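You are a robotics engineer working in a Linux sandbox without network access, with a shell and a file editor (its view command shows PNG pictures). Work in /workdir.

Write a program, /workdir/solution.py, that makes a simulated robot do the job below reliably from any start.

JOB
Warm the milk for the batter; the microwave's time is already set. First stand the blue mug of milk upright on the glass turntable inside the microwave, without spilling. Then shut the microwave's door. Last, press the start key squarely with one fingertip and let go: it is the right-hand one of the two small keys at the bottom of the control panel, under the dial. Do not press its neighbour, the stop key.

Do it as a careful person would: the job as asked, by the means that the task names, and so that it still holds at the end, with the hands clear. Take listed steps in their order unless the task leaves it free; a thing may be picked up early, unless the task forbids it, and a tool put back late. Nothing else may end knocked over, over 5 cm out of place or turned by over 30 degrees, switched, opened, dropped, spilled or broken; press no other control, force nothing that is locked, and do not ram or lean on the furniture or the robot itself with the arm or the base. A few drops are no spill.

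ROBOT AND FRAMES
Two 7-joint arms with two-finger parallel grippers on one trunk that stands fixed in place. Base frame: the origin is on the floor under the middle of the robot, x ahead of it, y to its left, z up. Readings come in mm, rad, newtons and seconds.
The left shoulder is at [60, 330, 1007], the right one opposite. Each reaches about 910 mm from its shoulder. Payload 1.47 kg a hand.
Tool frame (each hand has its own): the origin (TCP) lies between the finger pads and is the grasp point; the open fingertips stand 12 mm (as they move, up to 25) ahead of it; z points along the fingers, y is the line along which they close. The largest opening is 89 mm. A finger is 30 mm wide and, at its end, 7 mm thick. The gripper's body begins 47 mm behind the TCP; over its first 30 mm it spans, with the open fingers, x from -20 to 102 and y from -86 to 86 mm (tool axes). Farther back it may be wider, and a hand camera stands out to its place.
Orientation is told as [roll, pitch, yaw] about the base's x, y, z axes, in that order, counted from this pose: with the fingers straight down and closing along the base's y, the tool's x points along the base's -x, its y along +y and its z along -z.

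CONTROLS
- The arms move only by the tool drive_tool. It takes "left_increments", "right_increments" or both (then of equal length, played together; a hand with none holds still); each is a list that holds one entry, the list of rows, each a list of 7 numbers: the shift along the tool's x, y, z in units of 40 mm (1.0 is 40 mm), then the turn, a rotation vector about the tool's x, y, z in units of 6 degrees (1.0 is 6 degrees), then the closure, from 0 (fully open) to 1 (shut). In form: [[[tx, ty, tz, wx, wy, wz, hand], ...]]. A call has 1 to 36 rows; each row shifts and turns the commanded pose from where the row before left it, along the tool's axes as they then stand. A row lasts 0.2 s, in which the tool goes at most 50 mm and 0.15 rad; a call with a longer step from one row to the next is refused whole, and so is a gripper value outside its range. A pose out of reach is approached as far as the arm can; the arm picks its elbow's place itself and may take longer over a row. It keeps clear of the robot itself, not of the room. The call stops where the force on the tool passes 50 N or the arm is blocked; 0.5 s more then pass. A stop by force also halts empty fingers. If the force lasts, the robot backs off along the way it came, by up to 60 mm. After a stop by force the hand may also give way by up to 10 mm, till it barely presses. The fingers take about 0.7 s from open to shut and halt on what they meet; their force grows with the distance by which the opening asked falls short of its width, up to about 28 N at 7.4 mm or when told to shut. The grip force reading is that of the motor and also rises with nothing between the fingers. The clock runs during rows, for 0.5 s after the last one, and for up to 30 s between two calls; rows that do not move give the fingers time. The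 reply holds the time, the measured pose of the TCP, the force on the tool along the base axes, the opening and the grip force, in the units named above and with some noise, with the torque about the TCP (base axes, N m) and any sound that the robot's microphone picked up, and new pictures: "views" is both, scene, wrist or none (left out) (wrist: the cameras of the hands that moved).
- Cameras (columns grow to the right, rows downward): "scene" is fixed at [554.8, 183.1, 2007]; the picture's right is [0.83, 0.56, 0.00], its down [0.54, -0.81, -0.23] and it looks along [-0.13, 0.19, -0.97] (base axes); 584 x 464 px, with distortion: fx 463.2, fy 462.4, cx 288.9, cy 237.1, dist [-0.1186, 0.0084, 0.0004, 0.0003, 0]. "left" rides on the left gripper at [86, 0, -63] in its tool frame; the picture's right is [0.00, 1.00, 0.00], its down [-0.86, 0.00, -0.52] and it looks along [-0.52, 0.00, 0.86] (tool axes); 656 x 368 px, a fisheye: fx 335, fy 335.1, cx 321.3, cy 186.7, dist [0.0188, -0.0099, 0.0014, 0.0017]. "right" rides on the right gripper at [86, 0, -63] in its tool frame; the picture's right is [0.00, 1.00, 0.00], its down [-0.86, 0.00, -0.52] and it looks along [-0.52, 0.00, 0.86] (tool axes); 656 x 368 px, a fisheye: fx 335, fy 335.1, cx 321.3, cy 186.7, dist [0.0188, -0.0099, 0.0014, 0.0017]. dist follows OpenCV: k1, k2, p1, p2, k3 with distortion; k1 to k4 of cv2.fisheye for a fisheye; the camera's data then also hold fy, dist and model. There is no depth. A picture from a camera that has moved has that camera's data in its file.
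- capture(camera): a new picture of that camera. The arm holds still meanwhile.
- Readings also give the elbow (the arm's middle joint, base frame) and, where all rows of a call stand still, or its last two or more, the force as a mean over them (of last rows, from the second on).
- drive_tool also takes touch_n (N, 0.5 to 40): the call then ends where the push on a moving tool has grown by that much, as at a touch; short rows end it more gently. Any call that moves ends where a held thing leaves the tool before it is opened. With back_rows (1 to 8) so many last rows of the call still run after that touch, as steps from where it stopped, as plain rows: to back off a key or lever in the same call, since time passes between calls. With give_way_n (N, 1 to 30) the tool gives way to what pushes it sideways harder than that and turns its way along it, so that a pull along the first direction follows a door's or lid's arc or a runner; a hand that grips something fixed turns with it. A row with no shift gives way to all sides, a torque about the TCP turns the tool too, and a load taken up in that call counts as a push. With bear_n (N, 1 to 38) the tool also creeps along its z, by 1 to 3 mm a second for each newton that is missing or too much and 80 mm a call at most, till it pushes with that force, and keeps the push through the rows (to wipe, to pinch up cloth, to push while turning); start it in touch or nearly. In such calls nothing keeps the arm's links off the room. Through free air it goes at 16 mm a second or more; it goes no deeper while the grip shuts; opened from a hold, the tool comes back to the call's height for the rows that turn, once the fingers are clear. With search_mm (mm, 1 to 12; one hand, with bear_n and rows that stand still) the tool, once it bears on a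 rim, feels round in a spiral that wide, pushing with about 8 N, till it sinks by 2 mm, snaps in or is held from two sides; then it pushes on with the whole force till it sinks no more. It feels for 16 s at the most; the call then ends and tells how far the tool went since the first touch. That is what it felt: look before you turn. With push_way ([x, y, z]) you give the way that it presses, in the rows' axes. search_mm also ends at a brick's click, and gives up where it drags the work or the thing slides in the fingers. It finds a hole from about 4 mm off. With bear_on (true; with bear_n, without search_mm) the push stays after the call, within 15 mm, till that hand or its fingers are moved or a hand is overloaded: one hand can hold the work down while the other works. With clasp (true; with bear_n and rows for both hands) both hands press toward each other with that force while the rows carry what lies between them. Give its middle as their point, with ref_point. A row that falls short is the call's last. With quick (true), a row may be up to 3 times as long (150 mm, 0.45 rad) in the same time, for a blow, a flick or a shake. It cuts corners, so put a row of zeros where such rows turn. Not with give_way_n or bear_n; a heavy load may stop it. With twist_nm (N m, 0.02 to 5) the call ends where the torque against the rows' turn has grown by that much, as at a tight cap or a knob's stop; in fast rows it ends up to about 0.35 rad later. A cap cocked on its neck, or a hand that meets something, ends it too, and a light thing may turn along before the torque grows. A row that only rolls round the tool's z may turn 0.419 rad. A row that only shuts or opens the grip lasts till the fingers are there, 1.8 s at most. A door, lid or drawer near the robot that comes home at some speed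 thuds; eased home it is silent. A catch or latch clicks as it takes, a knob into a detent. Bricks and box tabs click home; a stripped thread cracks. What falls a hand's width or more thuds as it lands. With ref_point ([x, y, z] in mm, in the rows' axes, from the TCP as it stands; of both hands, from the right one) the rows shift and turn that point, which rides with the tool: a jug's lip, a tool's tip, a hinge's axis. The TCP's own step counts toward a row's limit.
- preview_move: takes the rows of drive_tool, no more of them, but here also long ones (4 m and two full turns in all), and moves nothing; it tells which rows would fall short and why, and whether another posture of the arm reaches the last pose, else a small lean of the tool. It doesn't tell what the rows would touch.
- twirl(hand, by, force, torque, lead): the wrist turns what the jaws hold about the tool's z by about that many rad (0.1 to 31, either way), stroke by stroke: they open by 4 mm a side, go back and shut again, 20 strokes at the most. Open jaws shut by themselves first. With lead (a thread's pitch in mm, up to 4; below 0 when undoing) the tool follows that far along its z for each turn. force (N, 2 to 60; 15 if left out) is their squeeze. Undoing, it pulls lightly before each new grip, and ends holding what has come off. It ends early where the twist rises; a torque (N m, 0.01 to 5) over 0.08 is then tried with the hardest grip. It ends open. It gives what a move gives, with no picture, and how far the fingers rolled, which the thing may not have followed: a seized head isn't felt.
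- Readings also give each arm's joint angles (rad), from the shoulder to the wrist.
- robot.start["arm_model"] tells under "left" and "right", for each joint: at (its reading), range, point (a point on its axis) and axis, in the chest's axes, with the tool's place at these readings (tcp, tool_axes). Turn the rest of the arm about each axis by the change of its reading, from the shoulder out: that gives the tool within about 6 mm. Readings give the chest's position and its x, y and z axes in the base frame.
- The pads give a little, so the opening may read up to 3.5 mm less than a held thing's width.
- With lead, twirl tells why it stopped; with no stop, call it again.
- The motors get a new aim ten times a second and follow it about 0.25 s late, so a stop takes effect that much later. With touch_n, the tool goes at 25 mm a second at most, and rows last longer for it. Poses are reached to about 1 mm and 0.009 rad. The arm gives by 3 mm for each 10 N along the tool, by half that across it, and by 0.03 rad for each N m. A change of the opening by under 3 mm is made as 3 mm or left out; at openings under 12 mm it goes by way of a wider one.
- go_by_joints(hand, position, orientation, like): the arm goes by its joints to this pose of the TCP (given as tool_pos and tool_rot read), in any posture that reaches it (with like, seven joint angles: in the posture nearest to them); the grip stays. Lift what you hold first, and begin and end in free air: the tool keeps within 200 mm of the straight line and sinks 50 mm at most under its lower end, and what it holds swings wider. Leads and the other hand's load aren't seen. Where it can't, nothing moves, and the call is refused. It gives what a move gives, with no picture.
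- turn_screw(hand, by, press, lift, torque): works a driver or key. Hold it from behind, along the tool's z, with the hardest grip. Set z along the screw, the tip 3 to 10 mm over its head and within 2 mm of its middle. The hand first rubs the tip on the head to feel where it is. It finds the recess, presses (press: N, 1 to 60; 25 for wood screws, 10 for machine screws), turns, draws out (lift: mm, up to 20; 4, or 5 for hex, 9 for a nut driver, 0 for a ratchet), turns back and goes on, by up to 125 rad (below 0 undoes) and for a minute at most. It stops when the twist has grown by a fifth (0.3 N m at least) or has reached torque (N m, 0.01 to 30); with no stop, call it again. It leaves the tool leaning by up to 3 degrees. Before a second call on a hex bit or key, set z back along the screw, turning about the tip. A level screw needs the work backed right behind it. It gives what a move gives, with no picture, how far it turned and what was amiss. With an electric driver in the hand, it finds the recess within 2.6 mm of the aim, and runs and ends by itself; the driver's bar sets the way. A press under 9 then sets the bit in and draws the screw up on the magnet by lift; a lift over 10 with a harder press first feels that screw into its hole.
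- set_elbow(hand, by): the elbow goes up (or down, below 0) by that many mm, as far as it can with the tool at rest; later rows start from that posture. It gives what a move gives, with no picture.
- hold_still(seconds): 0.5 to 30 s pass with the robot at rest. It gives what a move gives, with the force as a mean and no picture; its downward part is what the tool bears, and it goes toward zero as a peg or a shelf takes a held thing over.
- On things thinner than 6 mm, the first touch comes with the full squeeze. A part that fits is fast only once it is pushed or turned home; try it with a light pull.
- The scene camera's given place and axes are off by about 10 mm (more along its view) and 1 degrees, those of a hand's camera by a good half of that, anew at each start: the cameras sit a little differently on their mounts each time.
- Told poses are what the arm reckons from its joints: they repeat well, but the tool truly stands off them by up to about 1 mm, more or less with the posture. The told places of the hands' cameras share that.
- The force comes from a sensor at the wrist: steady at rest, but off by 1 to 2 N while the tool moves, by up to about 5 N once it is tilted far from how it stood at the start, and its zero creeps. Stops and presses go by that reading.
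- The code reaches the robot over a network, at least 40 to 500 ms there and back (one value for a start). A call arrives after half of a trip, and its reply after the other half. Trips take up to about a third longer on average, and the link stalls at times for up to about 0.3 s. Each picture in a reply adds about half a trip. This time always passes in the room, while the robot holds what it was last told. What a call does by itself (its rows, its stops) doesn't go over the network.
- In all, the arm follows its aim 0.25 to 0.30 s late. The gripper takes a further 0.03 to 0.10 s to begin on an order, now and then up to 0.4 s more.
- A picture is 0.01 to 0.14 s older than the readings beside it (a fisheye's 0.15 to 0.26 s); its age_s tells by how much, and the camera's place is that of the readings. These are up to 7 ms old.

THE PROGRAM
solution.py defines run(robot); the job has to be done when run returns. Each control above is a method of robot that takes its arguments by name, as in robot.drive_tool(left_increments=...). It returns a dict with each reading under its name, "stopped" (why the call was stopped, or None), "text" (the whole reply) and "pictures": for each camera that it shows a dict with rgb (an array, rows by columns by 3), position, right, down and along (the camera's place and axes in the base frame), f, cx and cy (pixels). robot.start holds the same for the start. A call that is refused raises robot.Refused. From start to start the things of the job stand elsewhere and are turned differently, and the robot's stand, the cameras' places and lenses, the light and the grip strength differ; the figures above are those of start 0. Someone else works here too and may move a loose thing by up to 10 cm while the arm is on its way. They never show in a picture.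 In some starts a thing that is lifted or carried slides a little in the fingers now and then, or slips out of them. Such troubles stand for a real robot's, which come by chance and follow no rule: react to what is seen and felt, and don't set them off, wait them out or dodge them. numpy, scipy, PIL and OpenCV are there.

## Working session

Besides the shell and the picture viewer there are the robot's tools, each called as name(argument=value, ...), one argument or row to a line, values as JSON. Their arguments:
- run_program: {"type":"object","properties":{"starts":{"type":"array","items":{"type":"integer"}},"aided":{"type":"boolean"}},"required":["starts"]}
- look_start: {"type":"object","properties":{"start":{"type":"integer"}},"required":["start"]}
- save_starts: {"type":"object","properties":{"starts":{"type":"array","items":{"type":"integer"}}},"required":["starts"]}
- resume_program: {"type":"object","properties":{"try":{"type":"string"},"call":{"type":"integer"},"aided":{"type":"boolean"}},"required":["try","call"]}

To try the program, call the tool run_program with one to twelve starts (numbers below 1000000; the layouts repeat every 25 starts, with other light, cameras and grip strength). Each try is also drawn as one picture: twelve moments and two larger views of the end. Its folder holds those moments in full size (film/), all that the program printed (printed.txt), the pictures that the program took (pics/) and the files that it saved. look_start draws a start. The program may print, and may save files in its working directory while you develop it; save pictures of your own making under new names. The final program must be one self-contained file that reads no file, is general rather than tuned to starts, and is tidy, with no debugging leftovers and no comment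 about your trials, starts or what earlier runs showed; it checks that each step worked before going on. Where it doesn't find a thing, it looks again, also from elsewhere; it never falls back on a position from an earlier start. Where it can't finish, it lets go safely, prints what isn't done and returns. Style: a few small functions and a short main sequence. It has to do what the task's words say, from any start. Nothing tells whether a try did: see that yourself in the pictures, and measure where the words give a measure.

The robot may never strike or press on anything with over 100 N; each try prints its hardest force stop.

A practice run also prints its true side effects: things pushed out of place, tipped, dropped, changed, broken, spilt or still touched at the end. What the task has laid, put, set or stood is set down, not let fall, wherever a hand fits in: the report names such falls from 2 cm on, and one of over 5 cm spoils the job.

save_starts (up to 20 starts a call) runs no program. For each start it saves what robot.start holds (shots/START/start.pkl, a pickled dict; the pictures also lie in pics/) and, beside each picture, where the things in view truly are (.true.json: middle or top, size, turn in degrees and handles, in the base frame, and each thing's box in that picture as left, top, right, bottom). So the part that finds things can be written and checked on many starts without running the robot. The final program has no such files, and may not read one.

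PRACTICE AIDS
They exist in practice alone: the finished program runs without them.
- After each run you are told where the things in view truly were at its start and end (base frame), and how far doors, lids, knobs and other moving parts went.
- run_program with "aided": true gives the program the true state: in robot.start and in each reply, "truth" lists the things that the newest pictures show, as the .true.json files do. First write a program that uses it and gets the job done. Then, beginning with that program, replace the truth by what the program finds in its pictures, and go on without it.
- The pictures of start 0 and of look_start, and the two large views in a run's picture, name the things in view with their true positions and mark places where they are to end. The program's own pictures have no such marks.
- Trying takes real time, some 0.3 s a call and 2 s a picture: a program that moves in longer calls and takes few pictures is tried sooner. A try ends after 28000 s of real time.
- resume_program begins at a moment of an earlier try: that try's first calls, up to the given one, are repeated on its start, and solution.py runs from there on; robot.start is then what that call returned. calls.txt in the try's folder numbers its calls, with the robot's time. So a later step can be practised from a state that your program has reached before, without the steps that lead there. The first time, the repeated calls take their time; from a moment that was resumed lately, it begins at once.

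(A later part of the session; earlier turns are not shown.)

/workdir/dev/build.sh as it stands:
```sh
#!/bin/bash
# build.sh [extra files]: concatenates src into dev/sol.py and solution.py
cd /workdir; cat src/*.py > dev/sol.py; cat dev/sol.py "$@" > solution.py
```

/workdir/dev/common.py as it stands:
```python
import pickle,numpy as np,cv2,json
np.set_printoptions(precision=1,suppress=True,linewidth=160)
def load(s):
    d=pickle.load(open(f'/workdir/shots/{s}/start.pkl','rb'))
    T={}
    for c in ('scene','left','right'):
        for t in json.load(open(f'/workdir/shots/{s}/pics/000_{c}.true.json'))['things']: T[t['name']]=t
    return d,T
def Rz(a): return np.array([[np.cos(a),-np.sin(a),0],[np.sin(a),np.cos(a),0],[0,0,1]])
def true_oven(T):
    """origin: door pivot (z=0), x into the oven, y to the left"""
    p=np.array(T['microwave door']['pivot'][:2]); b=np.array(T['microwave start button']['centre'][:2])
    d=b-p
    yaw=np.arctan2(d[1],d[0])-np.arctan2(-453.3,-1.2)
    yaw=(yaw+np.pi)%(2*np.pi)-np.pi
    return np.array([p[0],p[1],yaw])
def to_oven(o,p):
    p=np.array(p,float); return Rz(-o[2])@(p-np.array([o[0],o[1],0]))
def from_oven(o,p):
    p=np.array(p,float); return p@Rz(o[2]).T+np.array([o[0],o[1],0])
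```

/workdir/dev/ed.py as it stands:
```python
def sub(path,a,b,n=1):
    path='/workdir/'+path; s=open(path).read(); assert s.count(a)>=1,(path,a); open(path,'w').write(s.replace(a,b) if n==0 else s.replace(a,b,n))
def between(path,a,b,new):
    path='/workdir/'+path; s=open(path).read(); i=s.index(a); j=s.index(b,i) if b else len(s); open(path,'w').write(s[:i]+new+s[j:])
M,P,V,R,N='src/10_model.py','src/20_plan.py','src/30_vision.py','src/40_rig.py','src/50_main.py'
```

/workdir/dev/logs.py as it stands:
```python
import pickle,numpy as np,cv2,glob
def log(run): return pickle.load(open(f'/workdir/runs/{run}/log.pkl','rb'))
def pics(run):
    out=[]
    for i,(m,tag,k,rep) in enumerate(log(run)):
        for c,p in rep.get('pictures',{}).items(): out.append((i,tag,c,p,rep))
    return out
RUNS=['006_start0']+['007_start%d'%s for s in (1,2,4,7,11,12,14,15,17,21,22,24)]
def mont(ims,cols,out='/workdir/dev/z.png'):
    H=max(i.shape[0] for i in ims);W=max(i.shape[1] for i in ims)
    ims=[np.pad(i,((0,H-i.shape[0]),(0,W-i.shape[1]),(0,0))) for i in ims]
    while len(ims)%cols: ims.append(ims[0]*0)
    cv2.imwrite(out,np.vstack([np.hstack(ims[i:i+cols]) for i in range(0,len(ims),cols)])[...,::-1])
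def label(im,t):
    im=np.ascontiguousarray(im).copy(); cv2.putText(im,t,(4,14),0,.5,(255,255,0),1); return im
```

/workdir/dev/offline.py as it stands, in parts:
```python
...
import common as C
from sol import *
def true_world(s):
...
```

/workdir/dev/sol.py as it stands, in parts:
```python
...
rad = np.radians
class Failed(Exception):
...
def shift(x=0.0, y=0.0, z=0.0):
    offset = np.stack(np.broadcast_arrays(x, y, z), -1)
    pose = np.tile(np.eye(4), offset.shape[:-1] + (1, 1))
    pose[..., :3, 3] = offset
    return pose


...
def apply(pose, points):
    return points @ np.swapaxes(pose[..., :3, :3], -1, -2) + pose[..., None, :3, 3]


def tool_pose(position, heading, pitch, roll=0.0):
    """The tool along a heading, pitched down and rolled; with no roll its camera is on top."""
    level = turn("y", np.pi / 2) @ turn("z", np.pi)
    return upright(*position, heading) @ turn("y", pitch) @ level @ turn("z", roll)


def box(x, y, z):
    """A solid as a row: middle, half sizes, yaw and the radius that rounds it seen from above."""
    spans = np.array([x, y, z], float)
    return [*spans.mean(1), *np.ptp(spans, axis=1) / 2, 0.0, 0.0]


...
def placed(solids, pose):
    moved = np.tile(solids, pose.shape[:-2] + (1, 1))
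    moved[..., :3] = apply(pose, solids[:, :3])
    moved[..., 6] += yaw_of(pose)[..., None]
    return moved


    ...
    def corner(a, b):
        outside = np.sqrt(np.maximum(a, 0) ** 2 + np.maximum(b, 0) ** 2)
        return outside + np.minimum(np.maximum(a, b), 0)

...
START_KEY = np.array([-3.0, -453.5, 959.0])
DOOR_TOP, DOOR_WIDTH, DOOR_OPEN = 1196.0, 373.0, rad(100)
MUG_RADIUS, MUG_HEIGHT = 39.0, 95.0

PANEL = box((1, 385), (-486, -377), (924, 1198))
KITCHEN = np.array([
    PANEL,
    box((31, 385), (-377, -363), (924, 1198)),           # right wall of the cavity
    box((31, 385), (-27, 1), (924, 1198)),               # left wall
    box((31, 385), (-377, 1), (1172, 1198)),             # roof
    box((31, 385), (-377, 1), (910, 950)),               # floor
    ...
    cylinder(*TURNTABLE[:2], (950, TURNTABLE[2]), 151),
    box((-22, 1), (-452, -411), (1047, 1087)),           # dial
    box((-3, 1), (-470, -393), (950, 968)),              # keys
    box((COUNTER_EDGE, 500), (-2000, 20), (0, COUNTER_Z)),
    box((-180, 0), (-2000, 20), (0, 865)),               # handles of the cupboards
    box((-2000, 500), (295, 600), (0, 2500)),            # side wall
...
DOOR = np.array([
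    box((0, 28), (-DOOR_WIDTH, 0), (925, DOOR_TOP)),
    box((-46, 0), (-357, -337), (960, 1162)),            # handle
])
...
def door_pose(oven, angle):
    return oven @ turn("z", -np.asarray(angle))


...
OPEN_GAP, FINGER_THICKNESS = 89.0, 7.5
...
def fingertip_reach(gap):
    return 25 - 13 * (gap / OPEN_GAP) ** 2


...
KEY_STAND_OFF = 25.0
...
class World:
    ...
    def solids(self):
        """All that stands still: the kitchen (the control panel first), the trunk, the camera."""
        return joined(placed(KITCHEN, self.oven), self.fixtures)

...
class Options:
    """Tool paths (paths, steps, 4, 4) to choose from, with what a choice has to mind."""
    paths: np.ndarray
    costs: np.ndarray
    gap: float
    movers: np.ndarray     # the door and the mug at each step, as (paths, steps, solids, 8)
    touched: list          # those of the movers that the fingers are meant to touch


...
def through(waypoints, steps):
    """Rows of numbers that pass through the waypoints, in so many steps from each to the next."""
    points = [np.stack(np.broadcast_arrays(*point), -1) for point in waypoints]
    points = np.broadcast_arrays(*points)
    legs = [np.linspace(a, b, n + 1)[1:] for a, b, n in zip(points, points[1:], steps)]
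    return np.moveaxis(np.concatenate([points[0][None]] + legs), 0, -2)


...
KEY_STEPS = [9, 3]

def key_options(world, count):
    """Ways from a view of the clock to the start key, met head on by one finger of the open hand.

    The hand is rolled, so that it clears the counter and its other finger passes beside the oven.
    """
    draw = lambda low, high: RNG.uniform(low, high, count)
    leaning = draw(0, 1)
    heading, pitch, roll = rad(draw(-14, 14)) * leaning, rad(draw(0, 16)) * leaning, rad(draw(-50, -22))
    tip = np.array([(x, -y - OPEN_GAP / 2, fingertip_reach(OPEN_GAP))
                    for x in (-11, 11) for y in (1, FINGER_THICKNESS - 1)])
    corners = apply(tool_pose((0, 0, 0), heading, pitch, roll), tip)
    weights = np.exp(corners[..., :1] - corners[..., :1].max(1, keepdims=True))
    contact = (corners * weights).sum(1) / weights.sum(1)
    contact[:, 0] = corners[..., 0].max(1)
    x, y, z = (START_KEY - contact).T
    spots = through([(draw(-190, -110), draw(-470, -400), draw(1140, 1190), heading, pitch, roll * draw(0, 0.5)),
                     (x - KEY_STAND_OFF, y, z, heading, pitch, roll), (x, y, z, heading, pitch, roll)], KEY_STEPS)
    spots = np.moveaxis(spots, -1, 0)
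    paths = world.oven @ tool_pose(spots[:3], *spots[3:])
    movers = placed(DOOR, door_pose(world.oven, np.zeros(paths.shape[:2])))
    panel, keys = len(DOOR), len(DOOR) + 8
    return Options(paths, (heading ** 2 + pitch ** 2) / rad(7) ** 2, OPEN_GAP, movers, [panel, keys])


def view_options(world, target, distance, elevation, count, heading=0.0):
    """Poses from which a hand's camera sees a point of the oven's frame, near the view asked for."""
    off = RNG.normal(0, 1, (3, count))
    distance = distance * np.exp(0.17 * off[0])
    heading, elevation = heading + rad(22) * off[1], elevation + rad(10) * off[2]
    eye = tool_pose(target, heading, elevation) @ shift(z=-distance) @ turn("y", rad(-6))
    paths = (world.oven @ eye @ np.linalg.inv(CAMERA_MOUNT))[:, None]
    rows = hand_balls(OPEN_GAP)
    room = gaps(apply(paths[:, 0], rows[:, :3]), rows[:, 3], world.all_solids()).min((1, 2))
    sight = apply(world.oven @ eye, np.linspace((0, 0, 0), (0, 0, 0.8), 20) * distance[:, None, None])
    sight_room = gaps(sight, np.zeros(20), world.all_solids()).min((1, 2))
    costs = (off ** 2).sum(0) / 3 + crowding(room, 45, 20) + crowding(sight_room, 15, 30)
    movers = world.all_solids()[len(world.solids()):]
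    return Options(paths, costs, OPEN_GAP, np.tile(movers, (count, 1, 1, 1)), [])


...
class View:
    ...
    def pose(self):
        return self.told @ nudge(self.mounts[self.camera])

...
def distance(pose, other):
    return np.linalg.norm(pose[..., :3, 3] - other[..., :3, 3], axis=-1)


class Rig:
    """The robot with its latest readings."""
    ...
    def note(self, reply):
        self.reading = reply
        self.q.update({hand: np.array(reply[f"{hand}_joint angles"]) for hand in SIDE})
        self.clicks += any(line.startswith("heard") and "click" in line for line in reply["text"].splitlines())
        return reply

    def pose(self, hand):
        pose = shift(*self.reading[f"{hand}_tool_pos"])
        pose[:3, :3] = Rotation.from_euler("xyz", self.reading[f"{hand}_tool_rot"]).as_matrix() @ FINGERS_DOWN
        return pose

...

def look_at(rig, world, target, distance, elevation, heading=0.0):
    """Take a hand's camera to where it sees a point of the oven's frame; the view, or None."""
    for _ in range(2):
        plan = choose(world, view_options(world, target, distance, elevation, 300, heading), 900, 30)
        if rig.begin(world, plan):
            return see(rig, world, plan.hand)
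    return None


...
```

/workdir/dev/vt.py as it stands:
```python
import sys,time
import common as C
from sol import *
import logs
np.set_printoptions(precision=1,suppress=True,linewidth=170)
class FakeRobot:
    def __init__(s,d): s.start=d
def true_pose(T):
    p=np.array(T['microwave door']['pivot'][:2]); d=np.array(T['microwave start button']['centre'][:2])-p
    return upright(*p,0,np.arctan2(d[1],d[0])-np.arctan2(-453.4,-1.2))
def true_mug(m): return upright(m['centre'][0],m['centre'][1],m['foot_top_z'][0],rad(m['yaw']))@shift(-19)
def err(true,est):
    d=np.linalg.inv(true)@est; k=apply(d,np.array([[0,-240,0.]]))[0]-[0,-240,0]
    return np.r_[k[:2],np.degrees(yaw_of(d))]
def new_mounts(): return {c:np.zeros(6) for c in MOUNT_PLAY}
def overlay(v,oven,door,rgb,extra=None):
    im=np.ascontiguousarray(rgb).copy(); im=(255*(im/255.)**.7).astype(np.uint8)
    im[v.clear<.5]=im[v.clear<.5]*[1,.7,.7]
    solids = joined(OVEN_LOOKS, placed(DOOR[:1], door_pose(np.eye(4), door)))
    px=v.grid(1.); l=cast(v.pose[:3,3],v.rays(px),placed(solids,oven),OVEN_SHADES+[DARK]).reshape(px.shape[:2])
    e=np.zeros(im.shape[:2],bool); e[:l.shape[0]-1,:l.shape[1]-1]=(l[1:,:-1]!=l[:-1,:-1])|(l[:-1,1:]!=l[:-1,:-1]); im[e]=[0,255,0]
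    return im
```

```bash
cd /workdir; grep -h "RES" runs/008_start17/printed.txt runs/011_start24/printed.txt | cut -c1-200; grep -c . runs/008_start17/printed.txt; grep -h "leant" runs/00[78]_start{17,4,22,24}/printed.txt 2>/dev/null | cut -c1-170 | head -20; ls dev
```

```text
RES q [-0.41 -0.95 -0.36  2.07  0.15  1.9   1.8 ] door 90.0 r 76.4 link1 [60.75 46.25] True
RES q [-0.26 -0.77 -0.29  1.92 -0.04  2.11  0.84] door 90.1 r 76.9 link1 [53.63 55.08] True
RES q [ 0.37 -0.99 -0.4   2.01 -0.27  1.87 -2.02] door 89.1 r 71.7 link1 [14.05 70.34] True
RES q [ 1.02  0.95 -2.48  1.71  0.57  2.24 -2.27] door 90.0 r 76.4 link1 [-37.    66.79] True
RES q [ 1.77  0.4  -2.69  1.74  0.15  2.34 -1.61] door 89.6 r 74.3 link1 [-70.1   24.55] True
RES q [ 0.2  -1.03 -0.17  2.07 -0.26  1.95 -1.05] door 89.1 r 75.4 link1 [57.6  48.59] True
31
  48 drive l t 93.5 [211.0, 452.2, 1198.5] F [0.5, -0.1, 0.1] gap 0.0  ['the left upper arm leant on something, up to 14 N', "stopped in row 10 (left hand): the force on 
  49 drive l t 95.1 [210.8, 452.2, 1199.8] F [-0.7, 3.4, -0.9] gap 0.0  ['the left upper arm leant on something, up to 36 N', 'hardest press of base, trunk or arm so far:
  17 drive l t 37.5 [193.1, 448.6, 1201.5] F [0.6, 0.1, -0.2] gap 0.0  ['the left upper arm leant on something, up to 7 N', "stopped in row 5 (left hand): the force on th
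  25 drive l t 54.6 [184.4, 447.9, 1200.6] F [0.6, 0.4, 0.3] gap 0.0  ['the left upper arm leant on something, up to 7 N', "stopped in row 4 (left hand): the force on the
  61 drive l t 116.6 [309.5, 450.4, 1202.3] F [0.4, 0.9, 0.4] gap 0.0  ['the left upper arm leant on something, up to 10 N', "stopped in row 23 (left hand): the force on 
  82 drive l t 153.0 [226.5, 450.3, 1186.7] F [0.8, 0.6, 0.7] gap 0.0  ['the left upper arm leant on something, up to 6 N', "stopped in row 5 (left hand): the force on th
  51 drive l t 92.1 [165.0, 439.0, 1195.0] F [0.0, 0.6, 0.0] gap 0.0  ['the left upper arm leant on something, up to 19 N', "stopped in row 8 (left hand): the force on th
  52 drive l t 93.5 [165.0, 438.7, 1196.5] F [2.3, 4.6, 1.0] gap 0.0  ['the left upper arm leant on something, up to 62 N', 'hardest press of base, trunk or arm so far: 6
  71 drive l t 134.6 [161.7, 443.5, 1197.6] F [-0.2, 0.5, -0.2] gap 0.0  ['the left upper arm leant on something, up to 18 N', "stopped in row 9 (left hand): the force on
  72 drive l t 136.1 [160.8, 442.8, 1198.4] F [1.7, 3.4, 0.4] gap 0.0  ['the left upper arm leant on something, up to 39 N', 'hardest press of base, trunk or arm so far: 
  58 drive l t 117.0 [192.3, 411.9, 1197.4] F [0.1, -0.1, 0.1] gap 0.0  ['the left upper arm leant on something, up to 17 N', "stopped in row 11 (left hand): the force on
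  59 drive l t 118.5 [192.1, 405.3, 1197.7] F [0.0, -0.1, 0.0] gap 0.0  ['the left upper arm leant on something, up to 49 N', 'hardest press of base, trunk or arm so far:
a.txt
aided1.py
b.txt
base0.py
build.sh
common.py
dims.pkl
e1.py
ed.py
fitdims.py
hops.npy
kin0.py
logs.py
m0.png
m18.png
m9.png
mont.py
montage.py
o1.txt
o2.txt
o3.txt
offline.py
probe1.py
probe2.py
sol.py
spy.py
t1.py
t10.py
t11.py
t12.py
t13.py
t14.py
t15.py
t16.py
t2.py
t3.py
t4.py
t5.py
t6.py
t7.py
t8.py
t9.py
trace.py
v1.py
v10.py
v11.py
v12.py
v2.py
v3.py
v4.py
v5.py
v6.py
v7.py
v8.py
v9.py
vt.py
z.png
z11.png
z15.png
z21.png
z9.png
za.png
zb.png
zc.png
zd.png
zt0.png
zt1.png
zt2.png
zt7.png
```

```bash
cd /workdir/dev; cat > v13.py <<'EOF'
from vt import *
run=sys.argv[1]; a,b=int(sys.argv[2]),int(sys.argv[3]); h=sys.argv[4]
for i,(m,tag,k,rep) in enumerate(logs.log(run)):
    if a<=i<=b and 't' in rep:
        T={t['name']:t for t in rep.get('truth',[])}; mg=T.get('mug')
        print(i,m[:5],'%.1f'%rep['t'],np.array(rep[h+'_tool_pos']),np.array(rep[h+'_contact_force']),rep[h+'_finger_gap'],mg and (mg['foot_top_z'],mg.get('tilt')),str(rep.get('stopped'))[:40])
EOF
grep -n "carry True\|set_down" ../runs/014_start5/trace.txt; n=$(grep "carry True" ../runs/014_start5/trace.txt | cut -d' ' -f1); OMP_NUM_THREADS=1 python v13.py 014_start5 $((n-5)) $((n+4)) right
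cat > v14.py <<'EOF'
from vt import *
# how square and how central the key presses were
for run in sys.argv[1:]:
    L=logs.log(run); rig=Rig(FakeRobot(L[0][3])); T={}
    for i,(m,tag,k,rep) in enumerate(L):
        if 't' in rep: rig.note(rep)
        for t in rep.get('truth',[]): T[t['name']]=t
        if m=='drive_tool' and 'click' in rep['text']:
            h='left' if 'left_increments' in k else 'right'; p=np.linalg.inv(true_pose(T))@rig.pose(h)
            if p[2,3]<1050: print(run,h,'lean %.1f'%np.degrees(np.arccos(p[0,2])),'tip',apply(p,np.array([[0,-48.2,12.]]))[0]-START_KEY,'F %.1f'%np.linalg.norm(rep[h+'_contact_force']))
EOF
OMP_NUM_THREADS=1 python v14.py 014_start{1,2,5,6,7,8,9,11,12,14,24}
```

```text
15:72 174s carry True gap 77.1 load 4.8
16:74 178s set_down z 967.8
68 drive 164.9 [ 592.8 -356.4 1048.8] [ 0.4 -1.1 -5.3] 78.1 ([983.0, 1081.0], 1) None
69 hold_ 166.1 [ 592.8 -356.5 1048.6] [ 0.4 -0.9 -5.2] 78.1 ([983.0, 1080.0], 1) None
70 hold_ 167.3 [ 592.8 -356.5 1048.6] [ 0.5 -1.1 -5.3] 78.1 ([983.0, 1080.0], 1) None
72 drive 173.5 [ 815.6 -537.8 1041.1] [ 0.5 -1.2 -5.2] 77.1 ([969.0, 1068.0], 2) None
73 drive 176.8 [ 815.8 -537.6 1033.2] [ 1.3 -1.1 -2.9] 77.1 ([961.0, 1060.0], 2) stopped in row 13 (right hand): the forc
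74 drive 178.5 [ 815.8 -537.5 1033.2] [ 0.4 -1.2 -1.2] 89.0 ([962.0, 1057.0], 0) None
75 drive 192.1 [ 560.1 -352.6 1058.3] [ 0.3 -1.5 -1.1] 89.0 ([962.0, 1057.0], 0) None
76 drive 194.6 [ 593.8 -328.2 1077.1] [ 0.3 -1.2 -1.3] 89.0 ([962.0, 1057.0], 0) None
014_start1 right lean 10.1 tip [-2.1 -4.4 -9.3] F 2.8
014_start2 left lean 1.2 tip [-0.1 -1.3 -3. ] F 2.6
014_start5 right lean 2.1 tip [ 0.8  0.8 -1.4] F 2.2
014_start6 right lean 1.2 tip [0.5 1.6 0. ] F 4.7
014_start7 left lean 2.2 tip [1.  1.1 0.1] F 1.6
014_start8 right lean 5.7 tip [-0.4 -3.  -3.9] F 3.8
014_start9 left lean 2.5 tip [ 0.  -1.4 -2. ] F 2.7
014_start11 left lean 2.0 tip [ 1.  -1.4 -2.3] F 3.9
014_start12 left lean 1.2 tip [ 1.   0.7 -3.3] F 5.3
014_start14 right lean 6.5 tip [ 0.3 -5.5 -9.7] F 2.6
014_start24 right lean 1.7 tip [ 1.3  1.9 -2.5] F 4.3
```

```bash
cd /workdir/dev && cat > e1.py <<'EOF'
from ed import *
sub(M,'DOOR_TOP, DOOR_WIDTH, DOOR_OPEN = 1196.0, 373.0, rad(100)','DOOR_TOP, DOOR_WIDTH = 1196.0, 373.0')
sub(M,'''PANEL = box((1, 385), (-486, -377), (924, 1198))
KITCHEN = np.array([
    PANEL,
''','''KITCHEN = np.array([
    box((1, 385), (-486, -377), (924, 1198)),            # control panel
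    box((-3, 1), (-470, -393), (950, 968)),              # keys
    box((-22, 1), (-452, -411), (1047, 1087)),           # dial
''')
sub(M,'''151),
    box((-22, 1), (-452, -411), (1047, 1087)),           # dial
    box((-3, 1), (-470, -393), (950, 968)),              # keys
''','''151),
''')
sub(P,'the kitchen (the control panel first), the trunk, the camera.','the kitchen (panel and keys first), the trunk, the scene camera.')
between(P,'''    leaning = draw(0, 1)''','''def view_options''','''    leaning = draw(0, 1)
    heading, pitch = rad(draw(-14, 14) * leaning), rad(4 + draw(0, 12) * leaning)
    roll = rad(draw(-50, -22))
    x, y, z = (START_KEY - pressing_point(tool_pose((0, 0, 0), heading, pitch, roll))).T
    at_clock = (draw(-190, -110), draw(-470, -400), draw(1140, 1190), heading, pitch, roll * draw(0, 0.5))
    spots = through([at_clock, (x - KEY_STAND_OFF, y, z, heading, pitch, roll),
                     (x, y, z, heading, pitch, roll)], KEY_STEPS)
    spots = np.moveaxis(spots, -1, 0)
    paths = world.oven @ tool_pose(spots[:3], *spots[3:])
    movers = placed(DOOR, door_pose(world.oven, np.zeros(paths.shape[:2])))
    panel_and_keys = [len(DOOR), len(DOOR) + 1]
    return Options(paths, (heading ** 2 + pitch ** 2) / rad(7) ** 2, OPEN_GAP, movers, panel_and_keys)


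''')
sub(P,'''def key_options(world, count):''','''def pressing_point(tools):
    """The point of one open fingertip to set on a key's middle: near its foremost corner."""
    tip = np.array([(x, -y - OPEN_GAP / 2, fingertip_reach(OPEN_GAP))
                    for x in (-11, 11) for y in (1, FINGER_THICKNESS - 1)])
    corners = apply(tools, tip)
    weights = 0.1 + np.exp(2 * (corners[..., :1] - corners[..., :1].max(1, keepdims=True)))
    middle = (corners * weights).sum(1) / weights.sum(1)
    return np.c_[corners[..., 0].max(1), middle[:, 1:]]


def key_options(world, count):''')
sub(P,'def view_options(world, target, distance, elevation','def view_options(world, target, how_far, elevation')
sub(P,'distance = distance * np.exp','how_far = how_far * np.exp')
sub(P,'shift(z=-distance)','shift(z=-how_far)')
sub(P,'* distance[:, None, None]','* how_far[:, None, None]')
sub(P,"# those of the movers that the fingers are meant to touch","# what the fingers are meant to touch, counted through movers and solids")
sub(N,'def look_at(rig, world, target, distance, elevation','def look_at(rig, world, target, how_far, elevation')
sub(N,'view_options(world, target, distance, elevation','view_options(world, target, how_far, elevation')
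EOF
python e1.py; ./build.sh; sed -i 's/^from sol import \*/from sol import *\nDOOR_OPEN=rad(100)/' offline.py vt.py; cat t15.py; OMP_NUM_THREADS=1 python t15.py 1 14 15 16 0 24; cd ..; dev/build.sh dev/trace.py
```

```text
from offline import *
for s in map(int,sys.argv[1:]):
    w=true_world(s); w.q.update(w.rest); w.mug=w.oven@shift(*TURNTABLE); w.door=0; out=[]
    for k in range(2):
        p=choose(w,key_options(w,400)); out.append(desc(p))
        if p:
            cam=p.path[0]@CAMERA_MOUNT; d=apply(np.linalg.inv(cam)@w.oven,np.array([[0,-431,1152.]]))[0]; out.append('up %.0f side %.0f'%(np.degrees(np.arctan2(d[0],d[2])),np.degrees(np.arctan2(d[1],d[2]))))
    print(s,*out,flush=True)
1 right c=4.64 up 4 side 2 right c=4.15 up 7 side 1
14 right c=3.90 up 11 side -1 right c=3.57 up 2 side -11
15 right c=2.01 up 1 side 6 right c=2.31 up 6 side 0
16 right c=2.56 up 1 side 1 right c=2.02 up 4 side -11
0 left c=0.86 up 3 side -0 left c=0.88 up 7 side 0
24 right c=0.96 up 15 side 5 right c=0.91 up 9 side 3
```

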